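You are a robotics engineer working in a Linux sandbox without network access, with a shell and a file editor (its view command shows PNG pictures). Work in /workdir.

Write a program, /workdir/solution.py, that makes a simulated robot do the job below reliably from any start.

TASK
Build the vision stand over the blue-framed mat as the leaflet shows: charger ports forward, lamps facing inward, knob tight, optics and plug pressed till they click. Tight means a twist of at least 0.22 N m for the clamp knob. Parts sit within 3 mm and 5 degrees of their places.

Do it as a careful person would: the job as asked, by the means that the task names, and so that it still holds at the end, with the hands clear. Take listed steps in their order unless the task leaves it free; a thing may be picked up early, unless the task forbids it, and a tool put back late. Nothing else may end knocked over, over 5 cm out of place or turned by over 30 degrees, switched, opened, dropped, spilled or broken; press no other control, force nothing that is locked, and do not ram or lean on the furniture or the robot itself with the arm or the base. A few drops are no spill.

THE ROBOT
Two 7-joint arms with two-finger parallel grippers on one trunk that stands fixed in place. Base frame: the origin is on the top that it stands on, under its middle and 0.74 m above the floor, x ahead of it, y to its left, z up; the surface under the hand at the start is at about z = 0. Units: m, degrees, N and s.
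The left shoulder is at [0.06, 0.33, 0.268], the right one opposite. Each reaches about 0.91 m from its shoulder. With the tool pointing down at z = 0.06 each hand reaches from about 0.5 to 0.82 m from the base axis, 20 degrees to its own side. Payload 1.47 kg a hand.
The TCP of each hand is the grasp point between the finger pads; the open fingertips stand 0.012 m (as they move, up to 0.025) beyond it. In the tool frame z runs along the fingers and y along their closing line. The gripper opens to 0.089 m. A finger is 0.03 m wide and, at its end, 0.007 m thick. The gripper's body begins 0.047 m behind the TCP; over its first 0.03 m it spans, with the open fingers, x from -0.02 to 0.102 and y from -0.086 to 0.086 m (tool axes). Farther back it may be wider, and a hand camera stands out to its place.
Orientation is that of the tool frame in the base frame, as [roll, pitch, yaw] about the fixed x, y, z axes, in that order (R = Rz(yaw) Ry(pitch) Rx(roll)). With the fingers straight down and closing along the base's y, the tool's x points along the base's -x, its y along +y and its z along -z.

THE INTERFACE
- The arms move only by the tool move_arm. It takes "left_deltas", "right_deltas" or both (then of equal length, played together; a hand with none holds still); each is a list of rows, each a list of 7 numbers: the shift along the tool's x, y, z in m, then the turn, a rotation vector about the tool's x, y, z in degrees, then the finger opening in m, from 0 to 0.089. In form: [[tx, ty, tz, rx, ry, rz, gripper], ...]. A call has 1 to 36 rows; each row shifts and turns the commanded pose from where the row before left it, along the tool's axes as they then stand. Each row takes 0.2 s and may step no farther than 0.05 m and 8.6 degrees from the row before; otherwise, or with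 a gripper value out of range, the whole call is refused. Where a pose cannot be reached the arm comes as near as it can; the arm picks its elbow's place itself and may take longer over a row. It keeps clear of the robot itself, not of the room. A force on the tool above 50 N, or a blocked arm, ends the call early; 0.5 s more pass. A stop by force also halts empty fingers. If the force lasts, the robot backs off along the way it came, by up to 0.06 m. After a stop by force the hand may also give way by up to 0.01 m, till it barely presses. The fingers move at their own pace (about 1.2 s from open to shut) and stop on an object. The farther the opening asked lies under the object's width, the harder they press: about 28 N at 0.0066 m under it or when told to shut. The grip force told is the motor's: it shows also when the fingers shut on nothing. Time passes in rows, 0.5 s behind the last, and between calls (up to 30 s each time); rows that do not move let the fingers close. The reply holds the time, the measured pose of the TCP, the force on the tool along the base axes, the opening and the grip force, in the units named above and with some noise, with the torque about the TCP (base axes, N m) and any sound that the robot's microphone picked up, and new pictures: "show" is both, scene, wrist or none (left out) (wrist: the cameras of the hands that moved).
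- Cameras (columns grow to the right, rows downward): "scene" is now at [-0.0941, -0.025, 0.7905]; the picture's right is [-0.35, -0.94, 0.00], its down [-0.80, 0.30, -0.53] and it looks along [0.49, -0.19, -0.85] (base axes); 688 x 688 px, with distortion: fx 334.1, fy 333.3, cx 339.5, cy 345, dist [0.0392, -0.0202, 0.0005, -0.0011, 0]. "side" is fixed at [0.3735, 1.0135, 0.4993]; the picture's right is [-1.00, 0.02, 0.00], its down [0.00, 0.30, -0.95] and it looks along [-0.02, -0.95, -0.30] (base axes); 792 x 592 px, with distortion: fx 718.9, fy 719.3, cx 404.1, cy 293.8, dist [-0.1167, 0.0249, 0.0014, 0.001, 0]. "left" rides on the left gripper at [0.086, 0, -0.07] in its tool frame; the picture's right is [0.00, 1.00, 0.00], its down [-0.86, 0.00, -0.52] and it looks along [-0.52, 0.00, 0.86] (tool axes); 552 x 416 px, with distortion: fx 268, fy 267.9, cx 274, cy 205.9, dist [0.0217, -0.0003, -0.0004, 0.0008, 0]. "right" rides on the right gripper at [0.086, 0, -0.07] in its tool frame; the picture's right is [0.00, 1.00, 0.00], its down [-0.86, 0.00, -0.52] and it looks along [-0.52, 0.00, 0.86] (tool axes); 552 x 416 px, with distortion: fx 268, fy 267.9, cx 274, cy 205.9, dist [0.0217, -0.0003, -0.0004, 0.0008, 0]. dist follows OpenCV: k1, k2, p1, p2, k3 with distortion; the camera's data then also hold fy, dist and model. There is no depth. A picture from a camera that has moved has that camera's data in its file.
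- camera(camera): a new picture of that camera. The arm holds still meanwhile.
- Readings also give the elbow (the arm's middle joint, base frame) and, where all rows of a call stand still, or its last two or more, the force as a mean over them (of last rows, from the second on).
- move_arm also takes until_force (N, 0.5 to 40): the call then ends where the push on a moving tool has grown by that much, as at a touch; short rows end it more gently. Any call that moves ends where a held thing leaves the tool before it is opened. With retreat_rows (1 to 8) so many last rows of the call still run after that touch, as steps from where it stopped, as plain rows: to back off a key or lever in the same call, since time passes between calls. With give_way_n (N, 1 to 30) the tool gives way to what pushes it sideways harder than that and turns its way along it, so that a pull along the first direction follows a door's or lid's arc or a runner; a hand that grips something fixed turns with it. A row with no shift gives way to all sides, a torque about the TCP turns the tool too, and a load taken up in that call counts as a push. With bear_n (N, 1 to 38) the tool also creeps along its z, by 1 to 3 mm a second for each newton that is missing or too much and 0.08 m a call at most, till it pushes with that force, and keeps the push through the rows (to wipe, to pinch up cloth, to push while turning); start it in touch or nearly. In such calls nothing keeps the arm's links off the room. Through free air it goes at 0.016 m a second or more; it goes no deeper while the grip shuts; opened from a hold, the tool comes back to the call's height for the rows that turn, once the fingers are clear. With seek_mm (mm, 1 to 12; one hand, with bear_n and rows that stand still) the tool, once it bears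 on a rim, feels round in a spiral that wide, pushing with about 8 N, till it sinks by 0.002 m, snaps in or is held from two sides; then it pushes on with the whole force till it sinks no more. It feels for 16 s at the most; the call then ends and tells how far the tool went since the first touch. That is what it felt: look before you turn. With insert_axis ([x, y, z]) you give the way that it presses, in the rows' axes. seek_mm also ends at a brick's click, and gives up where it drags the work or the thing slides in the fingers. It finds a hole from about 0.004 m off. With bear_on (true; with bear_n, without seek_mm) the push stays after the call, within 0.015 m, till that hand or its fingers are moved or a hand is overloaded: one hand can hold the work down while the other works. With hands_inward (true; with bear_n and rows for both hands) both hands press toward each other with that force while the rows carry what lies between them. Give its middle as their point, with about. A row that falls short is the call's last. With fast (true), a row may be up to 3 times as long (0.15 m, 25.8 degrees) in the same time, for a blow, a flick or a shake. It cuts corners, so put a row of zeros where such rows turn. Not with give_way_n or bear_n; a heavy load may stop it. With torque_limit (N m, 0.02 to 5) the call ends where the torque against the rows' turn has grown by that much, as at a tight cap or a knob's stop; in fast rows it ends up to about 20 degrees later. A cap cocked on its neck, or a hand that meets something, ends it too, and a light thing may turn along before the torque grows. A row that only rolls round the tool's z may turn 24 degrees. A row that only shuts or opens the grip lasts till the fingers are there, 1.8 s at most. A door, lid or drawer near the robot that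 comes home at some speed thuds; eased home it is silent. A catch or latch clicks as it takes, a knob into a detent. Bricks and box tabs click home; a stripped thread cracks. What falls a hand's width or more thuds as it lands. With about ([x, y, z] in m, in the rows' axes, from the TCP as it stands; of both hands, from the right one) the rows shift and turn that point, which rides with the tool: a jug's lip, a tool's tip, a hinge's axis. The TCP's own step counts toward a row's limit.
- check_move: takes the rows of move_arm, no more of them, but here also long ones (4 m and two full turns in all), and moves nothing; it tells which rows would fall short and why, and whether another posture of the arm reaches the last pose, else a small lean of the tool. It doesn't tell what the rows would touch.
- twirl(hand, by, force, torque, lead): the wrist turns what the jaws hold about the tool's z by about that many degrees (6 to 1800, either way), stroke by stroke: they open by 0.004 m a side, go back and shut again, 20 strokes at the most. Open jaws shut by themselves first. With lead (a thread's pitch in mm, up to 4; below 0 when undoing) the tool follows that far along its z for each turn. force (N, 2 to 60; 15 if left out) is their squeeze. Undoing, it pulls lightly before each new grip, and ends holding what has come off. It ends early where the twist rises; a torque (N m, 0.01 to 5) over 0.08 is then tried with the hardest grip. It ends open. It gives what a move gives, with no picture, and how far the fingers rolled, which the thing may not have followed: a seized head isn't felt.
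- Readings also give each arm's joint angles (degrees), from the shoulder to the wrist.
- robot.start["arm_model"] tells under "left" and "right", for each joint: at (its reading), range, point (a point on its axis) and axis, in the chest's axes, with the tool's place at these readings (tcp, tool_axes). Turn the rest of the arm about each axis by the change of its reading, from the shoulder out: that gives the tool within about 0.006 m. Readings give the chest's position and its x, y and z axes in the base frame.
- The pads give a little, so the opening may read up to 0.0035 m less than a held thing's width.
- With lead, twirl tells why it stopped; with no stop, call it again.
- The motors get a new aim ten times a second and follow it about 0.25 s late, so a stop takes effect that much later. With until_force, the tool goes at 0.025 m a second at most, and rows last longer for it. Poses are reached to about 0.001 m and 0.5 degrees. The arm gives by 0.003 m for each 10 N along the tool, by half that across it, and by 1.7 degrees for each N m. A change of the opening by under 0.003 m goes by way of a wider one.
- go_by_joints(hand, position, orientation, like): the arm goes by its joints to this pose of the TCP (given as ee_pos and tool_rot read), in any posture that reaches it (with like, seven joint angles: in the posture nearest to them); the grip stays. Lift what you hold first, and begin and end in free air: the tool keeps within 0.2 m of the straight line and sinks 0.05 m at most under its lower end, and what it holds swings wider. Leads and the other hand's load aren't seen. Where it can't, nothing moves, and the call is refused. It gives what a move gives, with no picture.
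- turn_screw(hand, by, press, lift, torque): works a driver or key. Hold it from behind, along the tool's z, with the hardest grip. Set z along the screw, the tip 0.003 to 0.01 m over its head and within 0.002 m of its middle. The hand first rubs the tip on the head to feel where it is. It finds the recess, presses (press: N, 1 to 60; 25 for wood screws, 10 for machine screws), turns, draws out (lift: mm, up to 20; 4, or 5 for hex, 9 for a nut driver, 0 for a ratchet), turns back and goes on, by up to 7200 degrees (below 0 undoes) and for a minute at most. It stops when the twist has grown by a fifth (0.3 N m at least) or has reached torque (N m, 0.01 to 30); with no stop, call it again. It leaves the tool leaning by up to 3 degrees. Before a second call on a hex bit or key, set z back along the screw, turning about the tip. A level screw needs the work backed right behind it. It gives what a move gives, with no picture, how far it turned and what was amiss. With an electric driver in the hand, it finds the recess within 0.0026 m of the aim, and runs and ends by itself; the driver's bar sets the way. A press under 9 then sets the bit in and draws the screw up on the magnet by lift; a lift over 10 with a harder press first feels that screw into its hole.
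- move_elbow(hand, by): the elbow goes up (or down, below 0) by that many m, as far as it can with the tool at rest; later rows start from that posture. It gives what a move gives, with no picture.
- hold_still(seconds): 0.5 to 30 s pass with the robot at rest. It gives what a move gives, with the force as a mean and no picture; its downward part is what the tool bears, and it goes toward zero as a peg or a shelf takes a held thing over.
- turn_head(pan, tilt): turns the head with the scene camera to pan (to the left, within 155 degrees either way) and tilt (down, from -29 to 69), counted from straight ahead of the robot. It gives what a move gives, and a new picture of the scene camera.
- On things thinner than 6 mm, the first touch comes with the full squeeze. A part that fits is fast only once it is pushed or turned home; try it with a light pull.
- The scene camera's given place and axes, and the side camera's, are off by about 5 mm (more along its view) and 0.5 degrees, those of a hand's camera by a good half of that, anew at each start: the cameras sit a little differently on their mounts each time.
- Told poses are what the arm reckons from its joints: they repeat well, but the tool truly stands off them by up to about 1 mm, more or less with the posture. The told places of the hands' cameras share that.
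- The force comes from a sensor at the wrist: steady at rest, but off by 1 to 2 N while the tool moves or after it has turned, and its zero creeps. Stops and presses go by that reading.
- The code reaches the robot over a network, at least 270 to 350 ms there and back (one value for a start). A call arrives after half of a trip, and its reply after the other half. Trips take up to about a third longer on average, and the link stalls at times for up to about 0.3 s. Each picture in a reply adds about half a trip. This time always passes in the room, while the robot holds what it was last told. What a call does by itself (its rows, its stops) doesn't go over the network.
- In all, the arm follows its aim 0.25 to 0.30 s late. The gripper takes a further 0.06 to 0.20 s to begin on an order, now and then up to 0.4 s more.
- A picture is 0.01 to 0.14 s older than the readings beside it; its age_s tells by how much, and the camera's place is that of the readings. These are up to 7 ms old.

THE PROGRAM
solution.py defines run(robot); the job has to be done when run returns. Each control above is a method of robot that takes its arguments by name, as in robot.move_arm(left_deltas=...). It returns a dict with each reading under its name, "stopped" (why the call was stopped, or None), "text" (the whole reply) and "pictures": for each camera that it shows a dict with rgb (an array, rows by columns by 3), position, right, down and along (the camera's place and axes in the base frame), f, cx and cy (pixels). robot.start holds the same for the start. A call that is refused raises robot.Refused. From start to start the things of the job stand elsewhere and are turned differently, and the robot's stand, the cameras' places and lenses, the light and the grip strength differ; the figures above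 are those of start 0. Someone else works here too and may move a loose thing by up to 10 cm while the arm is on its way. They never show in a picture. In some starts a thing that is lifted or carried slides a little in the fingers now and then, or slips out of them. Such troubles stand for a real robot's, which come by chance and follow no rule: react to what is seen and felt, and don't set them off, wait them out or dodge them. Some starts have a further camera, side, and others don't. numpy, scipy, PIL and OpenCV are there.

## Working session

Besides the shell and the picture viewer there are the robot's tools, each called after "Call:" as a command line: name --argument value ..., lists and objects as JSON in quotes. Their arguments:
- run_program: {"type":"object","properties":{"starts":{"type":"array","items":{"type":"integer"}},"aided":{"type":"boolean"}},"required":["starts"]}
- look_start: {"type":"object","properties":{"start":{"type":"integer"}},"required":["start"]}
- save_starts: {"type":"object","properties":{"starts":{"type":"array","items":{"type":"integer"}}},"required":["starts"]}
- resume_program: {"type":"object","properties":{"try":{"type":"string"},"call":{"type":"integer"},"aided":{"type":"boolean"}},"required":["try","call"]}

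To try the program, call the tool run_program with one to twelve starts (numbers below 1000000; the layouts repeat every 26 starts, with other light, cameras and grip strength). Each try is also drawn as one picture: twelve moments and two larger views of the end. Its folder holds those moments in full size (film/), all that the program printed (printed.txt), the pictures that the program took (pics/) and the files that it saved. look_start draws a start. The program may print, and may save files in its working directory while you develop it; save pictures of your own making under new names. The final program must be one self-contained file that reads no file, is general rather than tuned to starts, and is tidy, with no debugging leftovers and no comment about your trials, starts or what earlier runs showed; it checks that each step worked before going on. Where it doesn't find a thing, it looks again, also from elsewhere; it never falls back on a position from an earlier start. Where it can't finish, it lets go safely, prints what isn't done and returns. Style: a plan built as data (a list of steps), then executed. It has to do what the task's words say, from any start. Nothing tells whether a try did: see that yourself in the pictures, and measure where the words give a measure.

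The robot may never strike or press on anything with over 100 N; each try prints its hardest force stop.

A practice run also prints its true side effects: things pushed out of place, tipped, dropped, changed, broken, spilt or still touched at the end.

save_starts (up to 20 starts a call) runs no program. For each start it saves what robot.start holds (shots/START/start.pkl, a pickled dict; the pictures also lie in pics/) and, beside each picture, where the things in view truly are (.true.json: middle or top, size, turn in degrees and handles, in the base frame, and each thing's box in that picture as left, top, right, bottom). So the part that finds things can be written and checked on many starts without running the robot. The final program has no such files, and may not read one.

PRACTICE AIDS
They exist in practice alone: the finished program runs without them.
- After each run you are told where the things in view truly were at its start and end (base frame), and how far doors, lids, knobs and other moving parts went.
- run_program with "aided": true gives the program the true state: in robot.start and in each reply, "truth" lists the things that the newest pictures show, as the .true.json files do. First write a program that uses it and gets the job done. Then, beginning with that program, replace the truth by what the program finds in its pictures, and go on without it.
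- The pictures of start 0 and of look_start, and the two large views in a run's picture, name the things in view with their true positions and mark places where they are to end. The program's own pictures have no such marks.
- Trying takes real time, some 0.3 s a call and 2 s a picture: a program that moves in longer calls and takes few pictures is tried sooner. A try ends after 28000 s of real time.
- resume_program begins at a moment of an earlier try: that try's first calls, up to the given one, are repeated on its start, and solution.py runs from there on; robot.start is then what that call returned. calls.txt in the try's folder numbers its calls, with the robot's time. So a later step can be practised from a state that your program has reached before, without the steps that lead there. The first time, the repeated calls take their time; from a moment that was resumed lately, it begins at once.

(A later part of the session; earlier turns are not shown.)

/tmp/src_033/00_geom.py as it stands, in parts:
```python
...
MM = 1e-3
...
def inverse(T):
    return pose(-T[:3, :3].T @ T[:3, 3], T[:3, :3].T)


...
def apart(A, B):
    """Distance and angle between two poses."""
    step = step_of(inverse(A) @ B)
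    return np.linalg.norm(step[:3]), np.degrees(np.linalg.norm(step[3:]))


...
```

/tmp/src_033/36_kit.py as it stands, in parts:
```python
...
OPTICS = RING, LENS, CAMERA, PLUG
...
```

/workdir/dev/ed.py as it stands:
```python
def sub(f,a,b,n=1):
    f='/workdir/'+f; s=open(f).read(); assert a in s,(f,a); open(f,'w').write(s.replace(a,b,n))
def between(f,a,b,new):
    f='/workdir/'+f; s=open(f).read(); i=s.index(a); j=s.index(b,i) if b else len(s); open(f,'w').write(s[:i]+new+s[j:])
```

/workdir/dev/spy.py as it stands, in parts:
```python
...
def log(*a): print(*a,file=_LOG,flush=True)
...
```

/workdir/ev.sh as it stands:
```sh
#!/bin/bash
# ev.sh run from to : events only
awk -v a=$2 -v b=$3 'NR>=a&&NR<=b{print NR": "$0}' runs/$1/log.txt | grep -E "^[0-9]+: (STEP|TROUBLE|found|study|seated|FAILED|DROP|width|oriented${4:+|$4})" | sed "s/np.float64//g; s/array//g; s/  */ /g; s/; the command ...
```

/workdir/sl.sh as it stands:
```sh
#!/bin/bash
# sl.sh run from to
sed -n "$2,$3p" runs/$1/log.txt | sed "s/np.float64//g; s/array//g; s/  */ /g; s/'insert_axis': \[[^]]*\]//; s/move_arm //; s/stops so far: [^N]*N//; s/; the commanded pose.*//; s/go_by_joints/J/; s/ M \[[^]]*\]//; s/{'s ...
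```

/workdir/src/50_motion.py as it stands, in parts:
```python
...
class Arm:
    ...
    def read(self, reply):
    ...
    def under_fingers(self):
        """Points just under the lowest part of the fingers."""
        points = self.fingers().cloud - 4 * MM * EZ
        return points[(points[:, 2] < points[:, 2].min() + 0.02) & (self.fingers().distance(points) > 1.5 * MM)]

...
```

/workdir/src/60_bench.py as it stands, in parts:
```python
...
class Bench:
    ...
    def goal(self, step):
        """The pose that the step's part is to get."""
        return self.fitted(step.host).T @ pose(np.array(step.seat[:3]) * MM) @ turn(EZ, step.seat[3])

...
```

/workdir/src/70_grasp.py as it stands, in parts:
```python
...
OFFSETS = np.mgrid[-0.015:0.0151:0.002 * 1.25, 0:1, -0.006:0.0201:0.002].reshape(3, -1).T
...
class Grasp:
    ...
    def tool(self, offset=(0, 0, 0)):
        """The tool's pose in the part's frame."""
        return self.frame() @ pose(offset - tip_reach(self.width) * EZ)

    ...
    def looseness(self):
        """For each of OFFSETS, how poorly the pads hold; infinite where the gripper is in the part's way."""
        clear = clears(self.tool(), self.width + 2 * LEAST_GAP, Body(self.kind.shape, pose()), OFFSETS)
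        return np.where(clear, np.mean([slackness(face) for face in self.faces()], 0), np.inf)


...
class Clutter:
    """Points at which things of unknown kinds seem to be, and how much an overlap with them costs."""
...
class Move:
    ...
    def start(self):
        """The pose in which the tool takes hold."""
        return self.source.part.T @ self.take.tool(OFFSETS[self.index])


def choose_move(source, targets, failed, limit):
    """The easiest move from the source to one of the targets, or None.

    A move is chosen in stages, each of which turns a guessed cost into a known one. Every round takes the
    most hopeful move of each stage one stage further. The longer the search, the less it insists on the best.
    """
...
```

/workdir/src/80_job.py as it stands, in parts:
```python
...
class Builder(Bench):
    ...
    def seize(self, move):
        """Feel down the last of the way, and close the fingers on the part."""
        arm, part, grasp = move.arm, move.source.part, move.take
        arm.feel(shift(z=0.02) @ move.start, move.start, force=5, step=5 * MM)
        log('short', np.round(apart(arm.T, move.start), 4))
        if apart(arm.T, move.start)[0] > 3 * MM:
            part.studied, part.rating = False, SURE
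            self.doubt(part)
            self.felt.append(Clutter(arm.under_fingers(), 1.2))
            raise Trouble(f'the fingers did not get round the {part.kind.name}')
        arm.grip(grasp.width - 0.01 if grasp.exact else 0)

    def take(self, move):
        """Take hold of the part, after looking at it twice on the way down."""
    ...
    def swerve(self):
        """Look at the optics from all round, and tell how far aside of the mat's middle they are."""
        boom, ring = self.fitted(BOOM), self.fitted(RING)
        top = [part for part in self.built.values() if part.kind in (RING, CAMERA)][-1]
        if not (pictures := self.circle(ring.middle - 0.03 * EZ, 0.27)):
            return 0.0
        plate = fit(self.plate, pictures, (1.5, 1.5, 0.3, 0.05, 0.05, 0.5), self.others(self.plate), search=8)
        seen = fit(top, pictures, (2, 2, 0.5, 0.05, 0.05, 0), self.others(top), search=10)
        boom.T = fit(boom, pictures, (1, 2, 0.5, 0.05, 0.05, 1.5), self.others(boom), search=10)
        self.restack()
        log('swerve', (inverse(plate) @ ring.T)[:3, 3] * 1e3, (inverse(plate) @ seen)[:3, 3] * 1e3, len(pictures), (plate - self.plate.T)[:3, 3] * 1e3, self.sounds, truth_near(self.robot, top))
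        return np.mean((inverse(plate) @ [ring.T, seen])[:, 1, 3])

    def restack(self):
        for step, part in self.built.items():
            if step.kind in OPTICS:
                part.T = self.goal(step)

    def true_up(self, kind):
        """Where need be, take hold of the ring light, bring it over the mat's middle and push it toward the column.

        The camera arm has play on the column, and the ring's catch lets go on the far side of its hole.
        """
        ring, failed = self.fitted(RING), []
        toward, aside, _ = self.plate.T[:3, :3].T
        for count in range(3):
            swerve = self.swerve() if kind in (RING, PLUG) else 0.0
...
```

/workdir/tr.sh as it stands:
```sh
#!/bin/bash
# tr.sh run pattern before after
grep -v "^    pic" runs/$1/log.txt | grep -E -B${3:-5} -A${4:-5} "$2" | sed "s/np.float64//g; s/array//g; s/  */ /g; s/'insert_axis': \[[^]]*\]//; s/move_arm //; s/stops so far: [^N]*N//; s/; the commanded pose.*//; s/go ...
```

```bash
cd /workdir && cat > /tmp/e5.py <<'E'
exec(open('dev/ed.py').read())
f='src/80_job.py'
sub(f,"""        self.restack()
""","""        for step, part in self.built.items():
            if step.kind in OPTICS:
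                part.T = self.goal(step)
""")
between(f,"    def restack(self):","    def true_up","")
E
python3 /tmp/e5.py; ./ev.sh 034_start31 728 1050 short | cut -c1-150; for s in 29 34 40; do grep -n "TROUBLE" runs/034_start$s/log.txt | cut -c1-120; done;  ./ev.sh 034_start31 1634 1750 | cut -c1-150
```

```text
746: oriented [1014, 173]
747: study side lamp 4 [(0.65), (0.65)] [0. 1.08] 82 [303.14 216.42 14.57] ('TRUE', [0.303, 0.218, 0.015], -2.0, 82, [-0.005, 0.035])
748: STEP side lamp 16.3 left 0 Grasp 60 90 [ 5. 0. -4.] Spare None 82 0 MB463
759: oriented [1176, 179]
764: oriented [1182, 199]
766: short [0.01 0.26]
767: TROUBLE the fingers did not get round the side lamp
787: oriented [1017, 173]
788: study side lamp 4 [(0.64), (0.65)] [0. 0.68] 82 [302.43 216.27 14.36] ('TRUE', [0.302, 0.218, 0.015], -2.0, 82, [-0.005, 0.035])
789: STEP side lamp 28.6 left 0 Grasp 60 90 [-15. 0. 0.] Spare None 82 0 MB449
800: oriented [1182, 173]
805: oriented [1211, 202]
807: short [0. 0.37]
808: TROUBLE the fingers did not get round the side lamp
828: oriented [999, 164]
829: study side lamp 4 [(0.64), (0.64)] [0. 0.92] 82 [302.58 216.33 14.66] ('TRUE', [0.302, 0.218, 0.015], -2.0, 82, [-0.005, 0.035])
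830: STEP camera arm 6.0 right 0 Grasp 0 0 [0. 0. 0.] Spare None 0 0 MB472
841: short [0. 0.39]
843: width 0.5
856: STEP lens 4.5 left 0 Grasp 0 30 [ 0. 0. 10.] Spare None 0 0 MB472
871: short [0. 0.5]
873: width -0.1
916: study radio plug 4 [(0.19), (0.25)] [ 0.01 166.1 ] 90 [324.92 311.51 7.94] ('TRUE', [0.277, 0.214, 0.008], -6.0, 94, [-0.004, 0.02])
917: STEP side lamp 35.1 left 0 Grasp -60 270 [-7.5 0. -4. ] Spare None 82 0 MB467
927: oriented [1233, 173]
932: oriented [1113, 145]
934: short [0. 0.19]
935: TROUBLE the fingers did not get round the side lamp
955: oriented [1006, 163]
956: study side lamp 4 [(0.63), (0.63)] [0. 1.71] 82 [302.54 216.3 14.47] ('TRUE', [0.302, 0.218, 0.015], -2.0, 82, [-0.005, 0.035])
957: STEP side lamp 44.1 left 0 Grasp -60 270 [-10. 0. -4.] Spare None 82 0 MB472
968: oriented [1218, 167]
973: oriented [1133, 144]
975: short [0. 0.43]
977: width 0.0
1007: oriented [139, 90]
1008: study side lamp 3 [(0.57)] [0. 1.62] 0 [ 226.72 -269.98 31.63] ('TRUE', [0.227, -0.269, 0.032], 133.0, 0, [0.0, 0.064])
1009: STEP side lamp 0.6 left 0 Grasp -15 180 [ 0. 0. 10.] Seat 0.0 0 0 MB485
1020: oriented [146, 97]
1025: oriented [231, 145]
1027: short [0. 0.22]
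1029: width 0.0
1041: short [-0.36 -0.45 10.27]
1043: short [-0.26 0.55 -0.52]
1049: seated [ 0.13 0.35 -0.03 -0.03 -0.22 0.38] 0.88 True [ 335.09 -147.12 35.88] ('TRUE', [0.335, -0.148, 0.036], 90.0, 0, [0.004, 0.068]) 
1050: STEP column 0.6 right 0 Grasp 0 90 [ 0. 0. 10.] Seat 0.0 0 0 MB485
105:TROUBLE the black peg is not where it was
576:TROUBLE the clamp collar is not where it was
274:TROUBLE the left arm was stopped: stopped in row 9 (left hand): the held thing left the tool; the commanded pose is 
322:TROUBLE the yellow peg is not where it was
498:TROUBLE the fingers did not get round the green peg
1647: found 4 [('radio plug', (0.49), ([276., 214., 8.]), 90)]
1665: study radio plug 4 [(0.52), (0.52)] [0. 1.01] 90 [276.8 212.94 7.72] ('TRUE', [0.277, 0.214, 0.008], -7.0, 94, [-0.004, 0.02])
1666: STEP radio plug 16.6 right 0 Grasp -90 180 [0. 0. 4.] Spare None 90 90 MB456
1678: width 1.5
1703: study radio plug 4 [(0.5), (0.49)] [0. 0.02] 90 [164.75 27.7 7.86] ('TRUE', [0.165, 0.029, 0.008], 173.0, 94, [-0.004, 0.02])
1704: STEP radio plug 13.0 right 0 Grasp -45 240 [ 5. 0. -2.] Seat 0.0 90 0 MB455
1717: width -0.3
1749: seated [ 0.82 -0.19 0.32 0.07 0.13 0.01] 0.72 True [333.6 -56.3 227.46] ('TRUE', [0.334, -0.056, 0.228], 95.0, 3, [0.21, 0.246]) 
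```

```bash
cd /workdir && cat > /tmp/e6.py <<'E'
exec(open('dev/ed.py').read())
f='src/80_job.py'
sub(f,"        if apart(arm.T, move.start)[0] > 3 * MM:\n            part.studied","        if not move.can_start(arm.T):\n            part.studied")
sub(f,"Clutter(arm.under_fingers(), 1.2)","Clutter(arm.under_fingers(), 0.9)")
sub(f,"log('short', np.round(apart(arm.T, move.start), 4))","log('short', np.multiply(apart(arm.T, move.start), [1e3, 1]))")
f='src/70_grasp.py'
sub(f,"""        return self.source.part.T @ self.take.tool(OFFSETS[self.index])
""","""        return self.source.part.T @ self.take.tool(OFFSETS[self.index])

    def can_start(self, T):
        \"\"\"Whether the tool at T is near enough to that pose for the pads to hold.\"\"\"
        miss = (inverse(self.start) @ T)[:3, 3]
        alike = np.linalg.norm(OFFSETS - OFFSETS[self.index] - miss * [1, 0, 1], axis=1) < 2 * MM
        return np.linalg.norm(miss) < (7 if np.isfinite(self.take.looseness()[alike]).any() else 3) * MM
""")
E
python3 /tmp/e6.py; ./mk.sh dev/spy.py dev/quiet.py; W=200 ./tr.sh 034_start40 "did not get round" 12 2 | grep -v PIC
```

```text
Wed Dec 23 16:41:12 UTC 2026
 #338 J r t 943.0 p [ -77.3 -622.2 348.2] F [0.7 0.5 0.3] w 88.7 0.1 dq4 q[-111 -30 -3 125 -1 85 2]
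 #339 J l t 945.7 p [469.9 541. 337.4] F [ 0. -0.5 1.9] w 29.6 0.0 dq2 q[-35 -3 10 102 -4 81 -13]
 #340 J l t 948.3 p [566.8 185.4 308.3] F [ 0.2 -0.7 1.6] w 29.6 0.0 dq0 q[ 6 10 12 92 -6 79 -21]
 #341 J l t 950.9 p [ 362.2 -175.7 268.6] F [ 0. -0.8 0.8] w 29.6 0.0 dq1 q[ 44 24 19 80 -8 77 -28]
 #342 J l t 952.1 p [ 362.9 -175.8 228.7] F [ 0.1 -0.9 0.7] w 29.6 0.1 dq1 q[ 44 25 19 86 -8 71 -27]
recheck green peg [0. 1.74] 0.33 [ 366.65 -174.42 7.89] ('TRUE', [0.362, -0.175, 0.008], 180.0, 90, [-0.002, 0.017])
 #344 l 12r t 957.3 p [ 362.5 -174.6 68.8] F [ 0.2 -1. 0.7] w 25.6 0.0 
recheck green peg [0. 2.43] 0.23 [ 367.09 -175.29 7.88] ('TRUE', [0.362, -0.175, 0.008], 180.0, 90, [-0.002, 0.017])
 #346 l 9r {'until_force': 5} t 961.5 p [ 367.1 -176.5 36.3] F [-0.1 -0.2 0.2] w 25.6 0.1 stopped in row 9 (left hand): touch
short [0.01 0.08]
TROUBLE the fingers did not get round the green peg
 #347 l 14r t 965.2 p [ 361.4 -174. 229.6] F [ 0. -0.1 -0.3] w 25.6 0.0 
 #348 J l t 967.1 p [ 385.5 -199.3 135.1] F [0. 0. 0.8] w 25.6 0.1 dq1 q[51 34 10 86 -7 59 11]
```

Call:
run_program --starts '[65,78,27,28,30,35]' --aided true

```text
start 65: the program ran to its end; ended at 2003 s after 746 calls; force stops 0; side effects: none; picture: runs/035_start65/film.png
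truly, at the start (base frame, m): corner peg middle [0.125, 0.06, 0.015], turned -40.0 degrees; corner peg middle [0.128, -0.06, 0.015], turned -69.0 degrees; corner peg middle [0.368, 0.118, 0.015], turned 99.0 degrees; corner peg middle [0.205, -0.202, 0.008], turned 91.0 degrees; side lamp middle [0.549, 0.082, 0.032], turned -89.0 degrees; side lamp middle [0.228, -0.108, 0.032], turned 153.0 degrees; part nest middle [0.152, -0.189, 0.008], turned -98.0 degrees; demo charger middle [0.27, -0.443, 0.015], turned -7.0 degrees; column middle [0.558, -0.435, 0.085], turned -108.0 degrees; camera arm middle [0.444, -0.33, 0.01], turned -90.0 degrees; clamp collar middle [0.497, -0.188, 0.005], turned 124.0 degrees; clamp knob middle [0.32, -0.027, 0.011], turned 52.0 degrees; ring light middle [0.212, -0.33, 0.014], turned 121.0 degrees; lens middle [0.386, -0.457, 0.021], turned -107.0 degrees; camera middle [0.321, -0.368, 0.019], turned 8.0 degrees; radio plug middle [0.171, -0.084, 0.018], turned 134.0 degrees
truly, at the end (base frame, m): corner peg middle [0.273, -0.093, 0.019], turned 160.0 degrees; corner peg middle [0.273, -0.217, 0.019], turned 114.0 degrees; corner peg middle [0.397, -0.093, 0.019], turned 117.0 degrees; corner peg middle [0.397, -0.217, 0.019], turned -169.0 degrees; side lamp middle [0.335, -0.248, 0.036], turned 90.0 degrees; side lamp middle [0.335, -0.062, 0.036], turned -90.0 degrees; part nest middle [0.335, -0.155, 0.024], turned -90.0 degrees; demo charger middle [0.335, -0.154, 0.039], turned -90.0 degrees; column middle [0.447, -0.155, 0.101], turned 90.0 degrees; camera arm middle [0.384, -0.155, 0.155], turned -90.0 degrees; clamp collar middle [0.447, -0.156, 0.17], turned 153.0 degrees; clamp knob middle [0.447, -0.155,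 0.186], turned 171.0 degrees; ring light middle [0.334, -0.155, 0.155], turned 110.0 degrees; lens middle [0.334, -0.155, 0.167], turned -178.0 degrees; camera middle [0.334, -0.155, 0.201], turned -58.0 degrees; radio plug middle [0.333, -0.156, 0.229], turned 27.0 degrees
The vision stand is built.
1985 1660 cpu 220 MB 493 17:14:57

start 78: the program ran to its end; ended at 1599 s after 620 calls; force stops 0; side effects: none; picture: runs/035_start78/film.png
truly, at the start (base frame, m): corner peg middle [0.483, -0.05, 0.008], turned -5.0 degrees; corner peg middle [0.107, -0.099, 0.015], turned 7.0 degrees; corner peg middle [0.494, -0.174, 0.015], turned 38.0 degrees; corner peg middle [0.124, -0.24, 0.015], turned 175.0 degrees; side lamp middle [0.161, 0.027, 0.032], turned -69.0 degrees; side lamp middle [0.189, -0.263, 0.032], turned 74.0 degrees; part nest middle [0.313, -0.375, 0.008], turned 85.0 degrees; demo charger middle [0.263, -0.462, 0.015], turned -39.0 degrees; column middle [0.507, -0.463, 0.085], turned -66.0 degrees; camera arm middle [0.444, -0.38, 0.01], turned -90.0 degrees; clamp collar middle [0.502, -0.005, 0.005], turned -19.0 degrees; clamp knob middle [0.427, 0.069, 0.011], turned 0.0 degrees; ring light middle [0.416, -0.491, 0.014], turned -71.0 degrees; lens middle [0.136, -0.399, 0.021], turned -124.0 degrees; camera middle [0.196, -0.126, 0.019], turned 54.0 degrees; radio plug middle [0.581, 0.073, 0.018], turned -50.0 degrees
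truly, at the end (base frame, m): corner peg middle [0.273, -0.143, 0.019], turned 93.0 degrees; corner peg middle [0.273, -0.267, 0.019], turned 151.0 degrees; corner peg middle [0.397, -0.143, 0.019], turned 16.0 degrees; corner peg middle [0.397, -0.267, 0.019], turned 31.0 degrees; side lamp middle [0.335, -0.112, 0.036], turned -90.0 degrees; side lamp middle [0.335, -0.298, 0.036], turned 90.0 degrees; part nest middle [0.335, -0.205, 0.024], turned 90.0 degrees; demo charger middle [0.336, -0.205, 0.039], turned -90.0 degrees; column middle [0.447, -0.205, 0.101], turned -90.0 degrees; camera arm middle [0.384, -0.206, 0.155], turned -90.0 degrees; clamp collar middle [0.447, -0.206, 0.17], turned 11.0 degrees; clamp knob middle [0.447, -0.205, 0.186], turned -2.0 degrees; ring light middle [0.334, -0.206, 0.155], turned -143.0 degrees; lens middle [0.334, -0.206, 0.167], turned -37.0 degrees; camera middle [0.334, -0.206, 0.201], turned -55.0 degrees; radio plug middle [0.333, -0.206, 0.229], turned -14.0 degrees
The vision stand is built.
1666 1395 cpu 174 MB 458 17:09:38

start 27: the program ran to its end; ended at 2037 s after 714 calls; force stops 0; side effects: none; picture: runs/035_start27/film.png
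truly, at the start (base frame, m): corner peg middle [0.165, -0.06, 0.015], turned -1.0 degrees; corner peg middle [0.225, 0.207, 0.015], turned -110.0 degrees; corner peg middle [0.335, 0.077, 0.015], turned 151.0 degrees; corner peg middle [0.399, -0.18, 0.008], turned 24.0 degrees; side lamp middle [0.292, 0.199, 0.032], turned 157.0 degrees; side lamp middle [0.298, 0.109, 0.036], turned -90.0 degrees; part nest middle [0.098, 0.02, 0.008], turned 172.0 degrees; demo charger middle [0.065, -0.217, 0.015], turned -63.0 degrees; column middle [0.204, -0.212, 0.085], turned -108.0 degrees; camera arm middle [0.394, -0.23, 0.01], turned -90.0 degrees; clamp collar middle [0.444, 0.15, 0.005], turned -129.0 degrees; clamp knob middle [0.354, 0.208, 0.011], turned 3.0 degrees; ring light middle [0.095, -0.106, 0.014], turned 138.0 degrees; lens middle [0.301, -0.32, 0.021], turned -29.0 degrees; camera middle [0.191, -0.305, 0.019], turned -142.0 degrees; radio plug middle [0.104, 0.193, 0.018], turned -41.0 degrees
truly, at the end (base frame, m): corner peg middle [0.223, 0.007, 0.019], turned 8.0 degrees; corner peg middle [0.223, -0.117, 0.019], turned 149.0 degrees; corner peg middle [0.347, 0.007, 0.019], turned 38.0 degrees; corner peg middle [0.347, -0.117, 0.019], turned -163.0 degrees; side lamp middle [0.285, -0.148, 0.036], turned 90.0 degrees; side lamp middle [0.285, 0.038, 0.036], turned -90.0 degrees; part nest middle [0.285, -0.055, 0.024], turned 90.0 degrees; demo charger middle [0.285, -0.054, 0.039], turned -90.0 degrees; column middle [0.397, -0.055, 0.101], turned 0.0 degrees; camera arm middle [0.334, -0.055, 0.155], turned -90.0 degrees; clamp collar middle [0.397, -0.055, 0.17], turned -121.0 degrees; clamp knob middle [0.397, -0.055, 0.186],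 turned -104.0 degrees; ring light middle [0.284, -0.055, 0.155], turned 105.0 degrees; lens middle [0.284, -0.055, 0.167], turned -103.0 degrees; camera middle [0.284, -0.055, 0.201], turned 83.0 degrees; radio plug middle [0.284, -0.055, 0.229], turned -81.0 degrees
The vision stand is built.
2070 1692 cpu 278 MB 506 17:16:36

start 28: the program ran to its end; ended at 1992 s after 720 calls; force stops 0; side effects: none; picture: runs/035_start28/film.png
truly, at the start (base frame, m): corner peg middle [0.412, -0.174, 0.008], turned 168.0 degrees; corner peg middle [0.33, -0.058, 0.015], turned -147.0 degrees; corner peg middle [0.214, -0.362, 0.008], turned 87.0 degrees; corner peg middle [0.121, -0.133, 0.015], turned -63.0 degrees; side lamp middle [0.497, -0.144, 0.032], turned -27.0 degrees; side lamp middle [0.191, -0.191, 0.032], turned -79.0 degrees; part nest middle [0.076, -0.552, 0.008], turned 120.0 degrees; demo charger middle [0.222, -0.488, 0.015], turned -71.0 degrees; column middle [0.41, -0.594, 0.085], turned 91.0 degrees; camera arm middle [0.444, -0.48, 0.01], turned -90.0 degrees; clamp collar middle [0.466, -0.051, 0.005], turned -126.0 degrees; clamp knob middle [0.535, -0.018, 0.011], turned 79.0 degrees; ring light middle [0.614, -0.579, 0.014], turned 170.0 degrees; lens middle [0.316, -0.553, 0.021], turned -72.0 degrees; camera middle [0.11, -0.42, 0.019], turned 88.0 degrees; radio plug middle [0.177, -0.319, 0.018], turned 9.0 degrees
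truly, at the end (base frame, m): corner peg middle [0.273, -0.243, 0.019], turned 27.0 degrees; corner peg middle [0.273, -0.367, 0.019], turned -140.0 degrees; corner peg middle [0.397, -0.243, 0.019], turned 26.0 degrees; corner peg middle [0.397, -0.367, 0.019], turned 94.0 degrees; side lamp middle [0.335, -0.212, 0.036], turned -90.0 degrees; side lamp middle [0.335, -0.398, 0.036], turned 90.0 degrees; part nest middle [0.335, -0.305, 0.024], turned 90.0 degrees; demo charger middle [0.336, -0.305, 0.039], turned -90.0 degrees; column middle [0.448, -0.305, 0.101], turned -180.0 degrees; camera arm middle [0.384, -0.304, 0.155], turned -91.0 degrees; clamp collar middle [0.447, -0.305, 0.17], turned 129.0 degrees; clamp knob middle [0.447, -0.305, 0.186], turned 118.0 degrees; ring light middle [0.334, -0.303, 0.154], turned 106.0 degrees; lens middle [0.334, -0.303, 0.167], turned -23.0 degrees; camera middle [0.334, -0.303, 0.201], turned 79.0 degrees; radio plug middle [0.334, -0.304, 0.229], turned -91.0 degrees
The vision stand is built.
2034 1652 cpu 270 MB 524 17:16:00

start 30: the program ran to its end; ended at 1823 s after 679 calls; force stops 0; side effects: none; picture: runs/035_start30/film.png
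truly, at the start (base frame, m): corner peg middle [0.213, -0.196, 0.015], turned 137.0 degrees; corner peg middle [0.219, 0.067, 0.008], turned -178.0 degrees; corner peg middle [0.47, 0.034, 0.015], turned -61.0 degrees; corner peg middle [0.427, 0.047, 0.015], turned -142.0 degrees; side lamp middle [0.135, -0.109, 0.032], turned -158.0 degrees; side lamp middle [0.495, -0.05, 0.032], turned 19.0 degrees; part nest middle [0.204, -0.38, 0.008], turned -124.0 degrees; demo charger middle [0.057, -0.463, 0.015], turned 124.0 degrees; column middle [0.319, -0.403, 0.085], turned -26.0 degrees; camera arm middle [0.432, -0.445, 0.01], turned -16.0 degrees; clamp collar middle [0.499, -0.245, 0.005], turned 12.0 degrees; clamp knob middle [0.265, 0.057, 0.011], turned -158.0 degrees; ring light middle [0.185, -0.255, 0.014], turned -177.0 degrees; lens middle [0.613, -0.481, 0.021], turned 122.0 degrees; camera middle [0.212, -0.116, 0.019], turned 76.0 degrees; radio plug middle [0.193, 0.139, 0.018], turned -5.0 degrees
truly, at the end (base frame, m): corner peg middle [0.273, -0.143, 0.019], turned 157.0 degrees; corner peg middle [0.273, -0.267, 0.019], turned -59.0 degrees; corner peg middle [0.397, -0.143, 0.019], turned 88.0 degrees; corner peg middle [0.397, -0.267, 0.019], turned -180.0 degrees; side lamp middle [0.335, -0.298, 0.036], turned 90.0 degrees; side lamp middle [0.335, -0.112, 0.036], turned -90.0 degrees; part nest middle [0.335, -0.205, 0.024], turned -90.0 degrees; demo charger middle [0.335, -0.206, 0.039], turned -90.0 degrees; column middle [0.447, -0.205, 0.101], turned -180.0 degrees; camera arm middle [0.384, -0.205, 0.155], turned -90.0 degrees; clamp collar middle [0.447, -0.205, 0.17], turned -169.0 degrees; clamp knob middle [0.447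, -0.206, 0.186], turned -101.0 degrees; ring light middle [0.334, -0.205, 0.155], turned -43.0 degrees; lens middle [0.334, -0.205, 0.167], turned 6.0 degrees; camera middle [0.334, -0.206, 0.201], turned 27.0 degrees; radio plug middle [0.333, -0.206, 0.229], turned -111.0 degrees
The vision stand is built.
1853 1581 cpu 183 MB 478 17:12:45

start 35: the program ran to its end; ended at 2230 s after 764 calls; force stops 0; side effects: none; picture: runs/035_start35/film.png
truly, at the start (base frame, m): corner peg middle [0.421, 0.202, 0.015], turned 175.0 degrees; corner peg middle [0.301, 0.216, 0.015], turned -102.0 degrees; corner peg middle [0.062, 0.045, 0.015], turned 50.0 degrees; corner peg middle [0.452, 0.075, 0.015], turned -82.0 degrees; side lamp middle [0.216, 0.211, 0.021], turned -179.0 degrees; side lamp middle [0.133, 0.022, 0.032], turned -140.0 degrees; part nest middle [0.06, -0.224, 0.008], turned 77.0 degrees; demo charger middle [0.068, -0.078, 0.015], turned -7.0 degrees; column middle [0.494, -0.33, 0.085], turned 18.0 degrees; camera arm middle [0.374, -0.221, 0.01], turned -87.0 degrees; clamp collar middle [0.508, 0.239, 0.005], turned -71.0 degrees; clamp knob middle [0.44, 0.133, 0.011], turned 67.0 degrees; ring light middle [0.328, -0.316, 0.014], turned 28.0 degrees; lens middle [0.417, -0.346, 0.021], turned 16.0 degrees; camera middle [0.212, -0.203, 0.019], turned -54.0 degrees; radio plug middle [0.226, 0.08, 0.018], turned -134.0 degrees
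truly, at the end (base frame, m): corner peg middle [0.223, 0.007, 0.019], turned 167.0 degrees; corner peg middle [0.223, -0.117, 0.019], turned -175.0 degrees; corner peg middle [0.347, 0.007, 0.019], turned -179.0 degrees; corner peg middle [0.347, -0.117, 0.019], turned -109.0 degrees; side lamp middle [0.285, -0.148, 0.036], turned 91.0 degrees; side lamp middle [0.285, 0.038, 0.036], turned -90.0 degrees; part nest middle [0.285, -0.055, 0.024], turned 89.0 degrees; demo charger middle [0.285, -0.055, 0.039], turned -91.0 degrees; column middle [0.397, -0.055, 0.101], turned 0.0 degrees; camera arm middle [0.334, -0.055, 0.155], turned -90.0 degrees; clamp collar middle [0.397, -0.056, 0.17], turned 28.0 degrees; clamp knob middle [0.397, -0.055, 0.186], turned -163.0 degrees; ring light middle [0.284, -0.055, 0.155], turned 179.0 degrees; lens middle [0.284, -0.055, 0.167], turned -173.0 degrees; camera middle [0.284, -0.055, 0.201], turned 102.0 degrees; radio plug middle [0.283, -0.055, 0.229], turned 11.0 degrees
The vision stand is built.
2233 1823 cpu 311 MB 523 17:19:04
```

```bash
cd /workdir && for r in runs/035_*; do echo "$(basename $r): "; grep "^swerve\|STEP true\|TROUBLE" $r/log.txt | sed "s/STEP true.*/T/; s/  */ /g; s/; the comm.*//; s/, [-0-9.]*, [0-9]*, \[[^]]*\])//" | cut -c1-150; done; W=200 ./tr.sh 035_start28 "STEP true" 0 22 | tail -45 | grep -v "PIC\| J "
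```

```text
035_start27: 
TROUBLE the left arm has no clear way
swerve [ -0.61 -0.74 125.28] [ -1.04 -0.81 125.49] 4 [-0.61 -0.57 -0.35] ['snap'] ('TRUE', [0.284, -0.056, 0.155]
T
swerve [ -0.57 -0.24 125.05] [ -1. -0.33 125.36] 4 [-0.76 -0.56 -0.3 ] ['snap'] ('TRUE', [0.284, -0.055, 0.155]
T
swerve [ -0.82 -0.06 125.11] [ -1.92 -0.18 166.59] 4 [-0.65 -0.46 -0.36] ['pop, snap'] ('TRUE', [0.283, -0.055, 0.201]
T
swerve [ -0.65 0.08 124.94] [ -1.56 0.05 166.71] 4 [-0.64 -0.39 -0.35] ['pop, snap', 'snap'] ('TRUE', [0.284, -0.055, 0.201]
035_start28: 
swerve [ -0.87 -0.54 125.43] [ -1.21 -0.55 125.51] 4 [ 0.6 -0.02 -0.07] ['snap'] ('TRUE', [0.334, -0.305, 0.155]
T
swerve [ -0.88 -0.1 125.42] [ -1.2 -0.08 125.35] 4 [ 0.64 0. -0.04] ['snap'] ('TRUE', [0.334, -0.305, 0.155]
swerve [ -1.05 1.34 125.33] [ -2.19 1.78 166.69] 4 [ 0.67 0.07 -0.07] ['pop, snap'] ('TRUE', [0.333, -0.303, 0.201]
T
swerve [ -1.04 1.5 125.21] [ -1.88 1.67 166.73] 4 [ 0.62 -0.01 -0.09] ['pop, snap', 'snap'] ('TRUE', [0.334, -0.303, 0.201]
T
swerve [ -1.05 1.41 125.14] [ -1.86 1.5 166.69] 4 [ 0.66 -0.05 -0.03] ['pop, snap', 'snap'] ('TRUE', [0.334, -0.303, 0.201]
035_start30: 
swerve [ -0.87 0.32 125.58] [ -1.2 0.39 125.35] 4 [ 0.18 -0.44 -0.12] ['snap'] ('TRUE', [0.334, -0.205, 0.155]
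T
swerve [ -0.85 0.16 125.38] [ -1.11 0.2 125.33] 4 [ 0.24 -0.47 -0.03] ['snap'] ('TRUE', [0.334, -0.205, 0.155]
swerve [ -0.87 0.61 125.28] [ -1.73 0.87 166.57] 4 [ 0.24 -0.39 -0.22] ['pop, snap'] ('TRUE', [0.334, -0.204, 0.201]
T
swerve [ -0.85 -0.26 125.19] [ -1.7 -0.49 166.73] 4 [ 0.29 -0.49 -0.14] ['pop, snap', 'snap'] ('TRUE', [0.334, -0.206, 0.201]
035_start35: 
TROUBLE the left arm cannot reach that far
TROUBLE the right arm cannot reach that far
TROUBLE the right arm cannot reach that far
TROUBLE the right arm cannot reach that far
TROUBLE the right arm cannot reach that far
TROUBLE the clamp collar is not where it was
swerve [ -0.55 0.02 125.81] [ -1.05 0.13 125.81] 4 [-0.48 -0.34 -0.77] ['snap'] ('TRUE', [0.284, -0.055, 0.155]
T
swerve [ -0.42 0.16 125.75] [ -1.05 0.26 125.75] 4 [-0.44 -0.33 -0.64] ['snap'] ('TRUE', [0.284, -0.055, 0.155]
T
swerve [ -0.75 0.63 125.5 ] [ -1.72 0.87 166.97] 4 [-0.28 -0.28 -0.45] ['pop, snap'] ('TRUE', [0.283, -0.054, 0.201]
T
swerve [ -0.57 0.06 125.65] [ -1.55 0.09 167.05] 4 [-0.6 -0.3 -0.66] ['pop, snap', 'snap'] ('TRUE', [0.284, -0.055, 0.201]
035_start65: 
swerve [ -0.63 -0.05 125.08] [ -0.65 -0.17 126.37] 4 [-0.08 -1.18 -0.28] [] ('TRUE', [0.334, -0.155, 0.156]
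T
swerve [ -0.61 -0.02 125.1 ] [ -0.8 0.04 125.22] 4 [-0.1 -1.27 -0.46] ['snap'] ('TRUE', [0.334, -0.155, 0.155]
T
T
swerve [ -0.7 0.12 124.93] [ -1.32 0.22 166.42] 4 [-0.06 -1.13 -0.45] ['pop, snap'] ('TRUE', [0.334, -0.155, 0.201]
T
swerve [ -0.7 -0.23 125.15] [ -1.28 -0.31 166.57] 4 [-0.13 -1.2 -0.41] ['pop, snap', 'snap'] ('TRUE', [0.334, -0.155, 0.201]
035_start78: 
swerve [ -0.52 0.54 125.58] [ -0.79 0.61 125.49] 4 [ 0.11 0.83 -0.01] ['snap'] ('TRUE', [0.334, -0.205, 0.155]
T
swerve [ -0.44 0.06 125.38] [ -0.8 0.06 125.43] 4 [ 0.17 0.68 -0.27] ['snap'] ('TRUE', [0.334, -0.205, 0.155]
T
swerve [ -0.61 -0.63 125.22] [ -1.57 -0.54 166.67] 4 [ 0.08 0.78 -0.17] ['snap, pop'] ('TRUE', [0.333, -0.206, 0.201]
T
swerve [ -0.6 -1.03 125.08] [ -1.32 -1.07 166.78] 4 [ 0.14 0.67 -0.14] ['snap, pop', 'snap'] ('TRUE', [0.334, -0.206, 0.201]
 #674 r 3r t 1903.0 p [ 343.9 -308.3 263.2] F [ 0.2 -0.1 0. ] w 72.0 0.0 
 #675 r 4r t 1904.7 p [ 343.7 -308.9 222.3] F [-0.1 0.2 0.2] w 72.0 0.2 
 #676 r 8r {'until_force': 5} t 1907.3 p [ 344.9 -307.8 183.2] F [ 0.2 -0.2 -0.2] w 72.0 0.1 
short [0.94 0.32]
 #677 r 3r t 1909.5 p [ 344.5 -308.7 183.6] F [-0.9 -2.5 0.9] w 58.0 25.1 heard: snap
 #678 r 4r {'until_force': 6} t 1911.2 p [ 344.7 -309.4 183.6] F [-2.7 0. 1.2] w 58.0 25.1 
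 #679 r 8r {'until_force': 4} t 1913.1 p [ 345. -309.4 183.7] F [-1.7 -0.4 0.3] w 58.0 25.1 stopped in row 5 (right hand): touch
 #680 r 3r t 1915.0 p [ 345. -309.3 183.7] F [ 0.2 0.1 -0.1] w 72.0 0.1 
 #681 r 7r t 1917.3 p [ 344. -308.6 263. ] F [ 0.3 0.1 -0.3] w 72.0 0.0 
 #684 r 3r t 1923.8 p [ 299.5 -339.6 286.5] F [ 0. -0.4 0.1] w 88.8 0.1 
swerve [ -1.04 1.5 125.21] [ -1.88 1.67 166.73] 4 [ 0.62 -0.01 -0.09] ['pop, snap', 'snap'] ('TRUE', [0.334, -0.303, 0.201], 79.0, 1, [0.182, 0.219])
STEP true 8.7 right 0 Grasp -30 150 [-2.5 0. -2. ]
 #694 r 3r t 1950.9 p [ 343.7 -308. 262.9] F [ 0.1 0.1 -0.1] w 72.0 0.0 
 #695 r 5r t 1952.8 p [ 344. -309.6 223.1] F [ 0.1 0.1 -0.1] w 72.0 0.0 
 #696 r 9r {'until_force': 5} t 1955.5 p [ 343.9 -307.8 182.4] F [-0.1 -0.2 0. ] w 72.0 0.0 
short [0.79 0.34]
 #697 r 3r t 1957.7 p [ 343.7 -308. 183.3] F [-2. -2. 3.2] w 58.0 25.5 
 #698 r 4r {'until_force': 6} t 1959.4 p [ 343.7 -308.4 183.3] F [-3. 0.2 3.8] w 58.0 25.0 
 #699 r 8r {'until_force': 4} t 1961.0 p [ 343.7 -309.2 183.8] F [-1. -0.1 -0.1] w 58.0 25.4 stopped in row 4 (right hand): touch
 #700 r 3r t 1963.0 p [ 344. -309.2 182.9] F [-0.1 0.3 -0.1] w 72.0 0.1 
 #701 r 8r t 1965.5 p [ 344.1 -308.1 263.1] F [-0.2 0.1 0. ] w 72.0 0.0 
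 #704 r 3r t 1972.0 p [ 300. -339.1 287. ] F [-0.1 -0.2 0.2] w 88.8 0.1 
swerve [ -1.05 1.41 125.14] [ -1.86 1.5 166.69] 4 [ 0.66 -0.05 -0.03] ['pop, snap', 'snap'] ('TRUE', [0.334, -0.303, 0.201], 79.0, 1, [0.182, 0.219])
```

```bash
cd /workdir && for s in 27 30 78; do n=$(grep -n "STEP radio plug.*Seat" runs/035_start$s/log.txt | tail -1 | cut -d: -f1); W=150 ./sl.sh 035_start$s $n $((n+50)) | sed -n '/^held/,/^seated/p' | grep -v PIC; echo; done; grep -h "heard" runs/03[45]_*/log.txt | sed 's/.*heard: //; s/ stop.*//' | sort | uniq -c
```

```text
held (([-0.2 , 0.21, -0.03]), (-0.2), (0.49)) (([-1.03, 0.26, 0.44]), (-2.6), (0.53)) ('TRUE', ([-1. , -0.2, 0.6]), 1) 
host [-0.78 -0.05 0.3 -0. -0.01 -0. ] 0.89
 #656 r 5r t 1914.3 p [279.8 -56.5 266.2] F [ 0.4 0.4 -0.3] w 14.1 23.9 
 #657 r 11r {'until_force': 3} t 1916.8 p [278.9 -56.5 261.3] F [-0.9 -0.2 -0.6] w 14.1 24.4 stopped in row 8 (right hand): touch
 #658 r 3r t 1918.4 p [279.1 -56.2 261.1] F [-2. -0.1 1.7] w 14.1 23.6 
 #659 r 3r t 1919.8 p [279. -56.1 260.6] F [-1.5 -0.1 2.1] w 14.1 23.9 
 #660 r 3r t 1921.3 p [278.8 -56.1 260.3] F [-1.1 0. 2.5] w 14.1 23.4 
 #661 r 3r t 1922.8 p [278.6 -56.2 259.5] F [-1.1 -0.2 3.3] w 14.1 23.7 
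 #662 r 3r t 1924.3 p [278.5 -56. 259.3] F [-1. -0.2 3.8] w 14.1 24.0 
 #663 r 3r t 1925.8 p [278.4 -56.3 258.7] F [-0.9 -0.4 4. ] w 14.1 23.6 
 #664 r 3r t 1927.3 p [278.4 -56. 258.3] F [-1.3 -0.7 4.8] w 14.1 23.3 
 #665 r 3r t 1928.8 p [278.3 -56.3 258.2] F [-0.9 0.2 4.9] w 14.1 23.6 
 #666 r 3r t 1930.3 p [278.3 -56.3 257.7] F [-1.2 0.4 5.9] w 14.1 23.6 
 #667 r 3r t 1931.8 p [278.3 -55.8 257.4] F [-1.4 -0.4 6.4] w 14.1 23.8 
 #668 r 3r t 1933.4 p [278.3 -55.9 257.3] F [-1.2 -0.1 6.7] w 14.1 23.3 
 #669 r 3r t 1934.9 p [278.1 -55.8 256.7] F [-1.4 -0.1 7.4] w 14.1 23.8 
 #670 r 3r t 1936.5 p [278. -55.8 256.6] F [-1.4 -0.1 7.9] w 14.1 23.4 
short [-1.45 0.63 4.55]
 #671 r 5r {'bear_n': 8, 'seek_mm': 4, } t 1939.7 p [277.4 -56.8 254.1] F [1. 0.1 1.1] w 14.1 23.6 the right tool went since the first touch: [-0.0005
short [-2.05 -0.37 2.06]
 #672 r 3r t 1941.6 p [277.1 -56.9 253.6] F [-0.2 0. -0.2] w 27.7 0.1 
 #673 r 3r t 1943.1 p [277.1 -56.7 299. ] F [-0.2 -0.2 -0.7] w 27.7 0.1 
 #675 r 3r t 1946.1 p [279.9 -56.4 330.1] F [-0.5 0.2 0.1] w 27.7 0.1 
seated [-0.27 0.18 0.79 0. 0.03 -0. ] 0.62 True [283.38 -54.72 226.98] ('TRUE', [0.283, -0.055, 0.229], -81.0, 1, [0.211, 0.246]) 

held (([-0.02, 0.19, 0.01]), (-0.0), (0.48)) (([-0.75, 0.23, 0.48]), (-1.4), (0.47)) ('TRUE', ([-0.9, 0.6, 0.5]), 0) 
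host [ 0.49 -0.1 -0.11 -0. -0. -0. ] 0.85
 #629 r 5r t 1722.0 p [ 333.9 -204.7 266.6] F [ 0. -0.2 -1.5] w 13.7 25.7 
 #630 r 10r {'until_force': 3} t 1724.6 p [ 333.5 -204.4 259.8] F [-0.6 -0.4 0. ] w 13.7 25.5 stopped in row 9 (right hand): touch
 #631 r 3r t 1726.2 p [ 333.5 -204.4 259.8] F [-0.5 -0.4 -0.1] w 13.7 25.5 
 #632 r 3r t 1727.7 p [ 333.4 -204.4 259.7] F [-1.2 -0.5 2.6] w 13.7 25.2 
 #633 r 3r t 1729.2 p [ 333.4 -204.2 259.6] F [-1.8 -0.6 4.4] w 13.7 25.3 
 #634 r 3r t 1730.7 p [ 333.4 -204.2 259.6] F [-1.8 -0.5 4.3] w 13.7 25.2 
 #635 r 3r t 1732.2 p [ 333.4 -204.1 259. ] F [-2.1 -0.7 4.9] w 13.7 25.4 
 #636 r 3r t 1733.7 p [ 333.3 -204.4 258.3] F [-1.9 -0.4 5.9] w 13.7 25.3 
 #637 r 3r t 1735.2 p [ 333.2 -204.6 257.9] F [-1.7 -0.7 6.8] w 13.7 25.4 
short [-0.7 0.1 5.25]
 #638 r 5r {'bear_n': 8, 'seek_mm': 4, } t 1739.6 p [ 332.8 -204.3 254.5] F [ 0.3 -0.4 1.1] w 13.7 25.3 the right tool went since the first touch: [-0
short [-1.1 0.4 1.84]
 #639 r 3r t 1741.6 p [ 332.8 -204.3 254.5] F [-0.3 -0.1 0. ] w 27.6 0.1 
 #640 r 3r t 1743.1 p [ 331.9 -203.9 299. ] F [-0.2 0.1 -0.2] w 27.6 0.0 
 #642 r 3r t 1745.9 p [ 333.6 -205. 330.7] F [-0.4 -0.2 0. ] w 27.6 0.1 
seated [-0.08 0.56 1.33 -0.04 0.02 0. ] 0.5 True [ 333.76 -205.16 227.15] ('TRUE', [0.333, -0.204, 0.229], -111.0, 0, [0.211, 0.246]) 

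held (([0.42, 0.61, 0.2 ]), (0.3), (0.57)) (([0.38, 0.63, 0.54]), (0.8), (0.56)) ('TRUE', ([0.4, 0.4, 0.7]), 2) 
host [-0.78 -0.33 0.05 -0. -0. 0. ] 0.92
 #550 l 5r t 1464.8 p [ 334.3 -205.8 265.4] F [0.1 0.1 0.2] w 15.2 28.2 
 #551 l 10r {'until_force': 3} t 1467.1 p [ 334.5 -205.3 260. ] F [-0.7 0.6 -0.7] w 15.2 27.7 stopped in row 7 (left hand): touch
 #552 l 3r t 1468.6 p [ 334.3 -205.4 260.3] F [-0.7 0.3 1.5] w 15.2 28.1 
 #553 l 3r t 1470.1 p [ 334.6 -205.7 259.7] F [-2. 1.2 2. ] w 15.2 27.8 
 #554 l 3r t 1471.5 p [ 334.4 -205.6 259.6] F [-1.3 0.7 2.5] w 15.2 28.2 
 #555 l 3r t 1473.0 p [ 333.8 -205.5 258.6] F [-1.3 0.7 3.1] w 15.2 27.7 
 #556 l 3r t 1474.5 p [ 333.8 -205.6 258.5] F [-1.3 0.9 3.8] w 15.2 27.4 
 #557 l 3r t 1476.0 p [ 333.8 -205.4 258.3] F [-1.6 0.3 4.5] w 15.2 28.1 
 #558 l 3r t 1477.4 p [ 334. -205.8 257.9] F [-1.5 0.8 4.5] w 15.2 27.5 
 #559 l 3r t 1478.8 p [ 333.8 -205.3 257.4] F [-0.9 0. 5.5] w 15.2 27.8 
 #560 l 3r t 1480.3 p [ 333.9 -205.8 257.2] F [-1.4 1. 5.9] w 15.2 27.9 
 #561 l 3r t 1481.7 p [ 333.7 -205.4 256.8] F [-0.9 0.2 6.7] w 14.8 28.5 
 #562 l 3r t 1483.2 p [ 333.7 -205.4 256.8] F [-1. 0.4 6.9] w 14.8 27.8 
 #563 l 3r t 1484.6 p [ 333.6 -205.6 256.2] F [-1.9 0.7 7.9] w 14.8 27.4 
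 #564 l 3r t 1486.1 p [ 333.3 -205.4 256. ] F [-1.1 0.5 8.5] w 14.8 27.7 
short [-1.18 -0.02 4.3 ]
 #565 l 5r {'bear_n': 8, 'seek_mm': 4, } t 1488.8 p [ 333.5 -204.8 253.3] F [ 0.3 -0.1 1.7] w 14.8 27.4 the left tool went since the first touch: [0.0
short [-0.98 0.58 1.6 ]
 #566 l 3r t 1490.7 p [ 332.9 -205.6 253.3] F [0. 0. 0.] w 27.8 0.1 
 #567 l 3r t 1492.2 p [ 332.7 -205.3 297.7] F [ 0.1 -0.1 -0.2] w 27.8 0.0 
 #569 l 3r t 1494.8 p [ 335. -204.7 329.2] F [-0.2 0.1 0.3] w 27.8 0.0 
seated [-0.39 0.48 0.81 -0.07 0.01 -0.01] 0.65 True [ 333.21 -205.05 227.02] ('TRUE', [0.333, -0.205, 0.229], -15.0, 2, [0.211, 0.246]) 

      7 pop
      7 pop, snap
     67 snap
      6 snap, pop
      1 thud
```

```bash
cd /workdir && W=230 ./tr.sh 035_start35 "cannot reach that far" 4 1 | grep -v PIC | cut -c1-230
```

```text
 #105 l 17r t 322.7 p [71.4 57.7 81.8] F [-0.2 0.6 0.3] w 22.7 0.0 
recheck yellow peg [0. 0.] 0.35 [62.79 45.64 14.68] ('TRUE', [0.062, 0.045, 0.015], 50.0, 0, [0.0, 0.03])
 #107 l 9r {'until_force': 5} t 326.5 p [65.2 49.2 63.4] F [ 0. 0.1 -0.1] w 22.7 0.1 left hand out of reach: row 6 (row 6: the arm would meet the robot's body; short by 0.005 m and 0.0 degrees)
TROUBLE the left arm cannot reach that far
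 #108 l 18r t 331.3 p [128.3 135.6 243.1] F [-0.1 -0.3 -0.2] w 22.7 0.1 
--
recheck side lamp [0. 0.39] 0.62 [216.8 211.96 20.79] ('TRUE', [0.216, 0.211, 0.021], -179.0, 64, [-0.017, 0.059])
oriented [197, 116]
 #336 r 15r t 990.8 p [257.4 212.6 198.2] F [-0.1 0.2 0.1] w 29.6 0.0 right hand out of reach: row 8 (row 8: the arm would meet the other arm; short by 0.009 m and 0.0 degrees)
TROUBLE the right arm cannot reach that far
 #337 r 6r t 992.9 p [277.6 200.5 259.9] F [ 0.2 0.1 -0.3] w 29.6 0.2 
--
recheck side lamp [0. 0.33] 0.43 [216.89 211.65 20.55] ('TRUE', [0.216, 0.211, 0.021], -179.0, 64, [-0.017, 0.059])
oriented [211, 126]
 #344 r 19r {'until_force': 5} t 1019.3 p [228. 218.1 92.8] F [-0.1 0. 0.2] w 29.6 0.0 right hand out of reach: row 8 (row 8: the arm would meet the other arm; short by 0.005 m and 0.0 degrees)
TROUBLE the right arm cannot reach that far
 #345 r 15r t 1023.2 p [275.3 185.1 240.6] F [-0.2 0.2 0. ] w 29.6 0.1 
--
recheck side lamp [0. 0.29] 0.17 [216.76 211.61 20.59] ('TRUE', [0.216, 0.211, 0.021], -179.0, 64, [-0.017, 0.059])
oriented [208, 122]
 #349 r 15r t 1046.0 p [242.8 203. 147.4] F [1.6 0.9 0.4] w 29.6 0.0 right hand out of reach: row 12 (row 12: the arm would meet the other arm; short by 0.011 m and 0.0 degrees)
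TROUBLE the right arm cannot reach that far
 #350 r 10r t 1048.9 p [275.6 179.9 248.9] F [1.7 0.5 0.4] w 29.6 0.1 
--
recheck side lamp [0. 0.94] 0.41 [216.84 211.07 20.9 ] ('TRUE', [0.216, 0.211, 0.021], -179.0, 64, [-0.017, 0.059])
oriented [205, 162]
 #357 r 18r {'until_force': 5} t 1078.3 p [227.2 219.3 90.7] F [ 0.1 0. -0.1] w 29.6 0.0 right hand out of reach: row 8 (row 8: the arm would meet the other arm; short by 0.004 m and 0.0 degrees)
TROUBLE the right arm cannot reach that far
 #358 r 15r t 1082.2 p [276.3 184.7 240.8] F [0.2 0.1 0.2] w 29.6 0.0 
```

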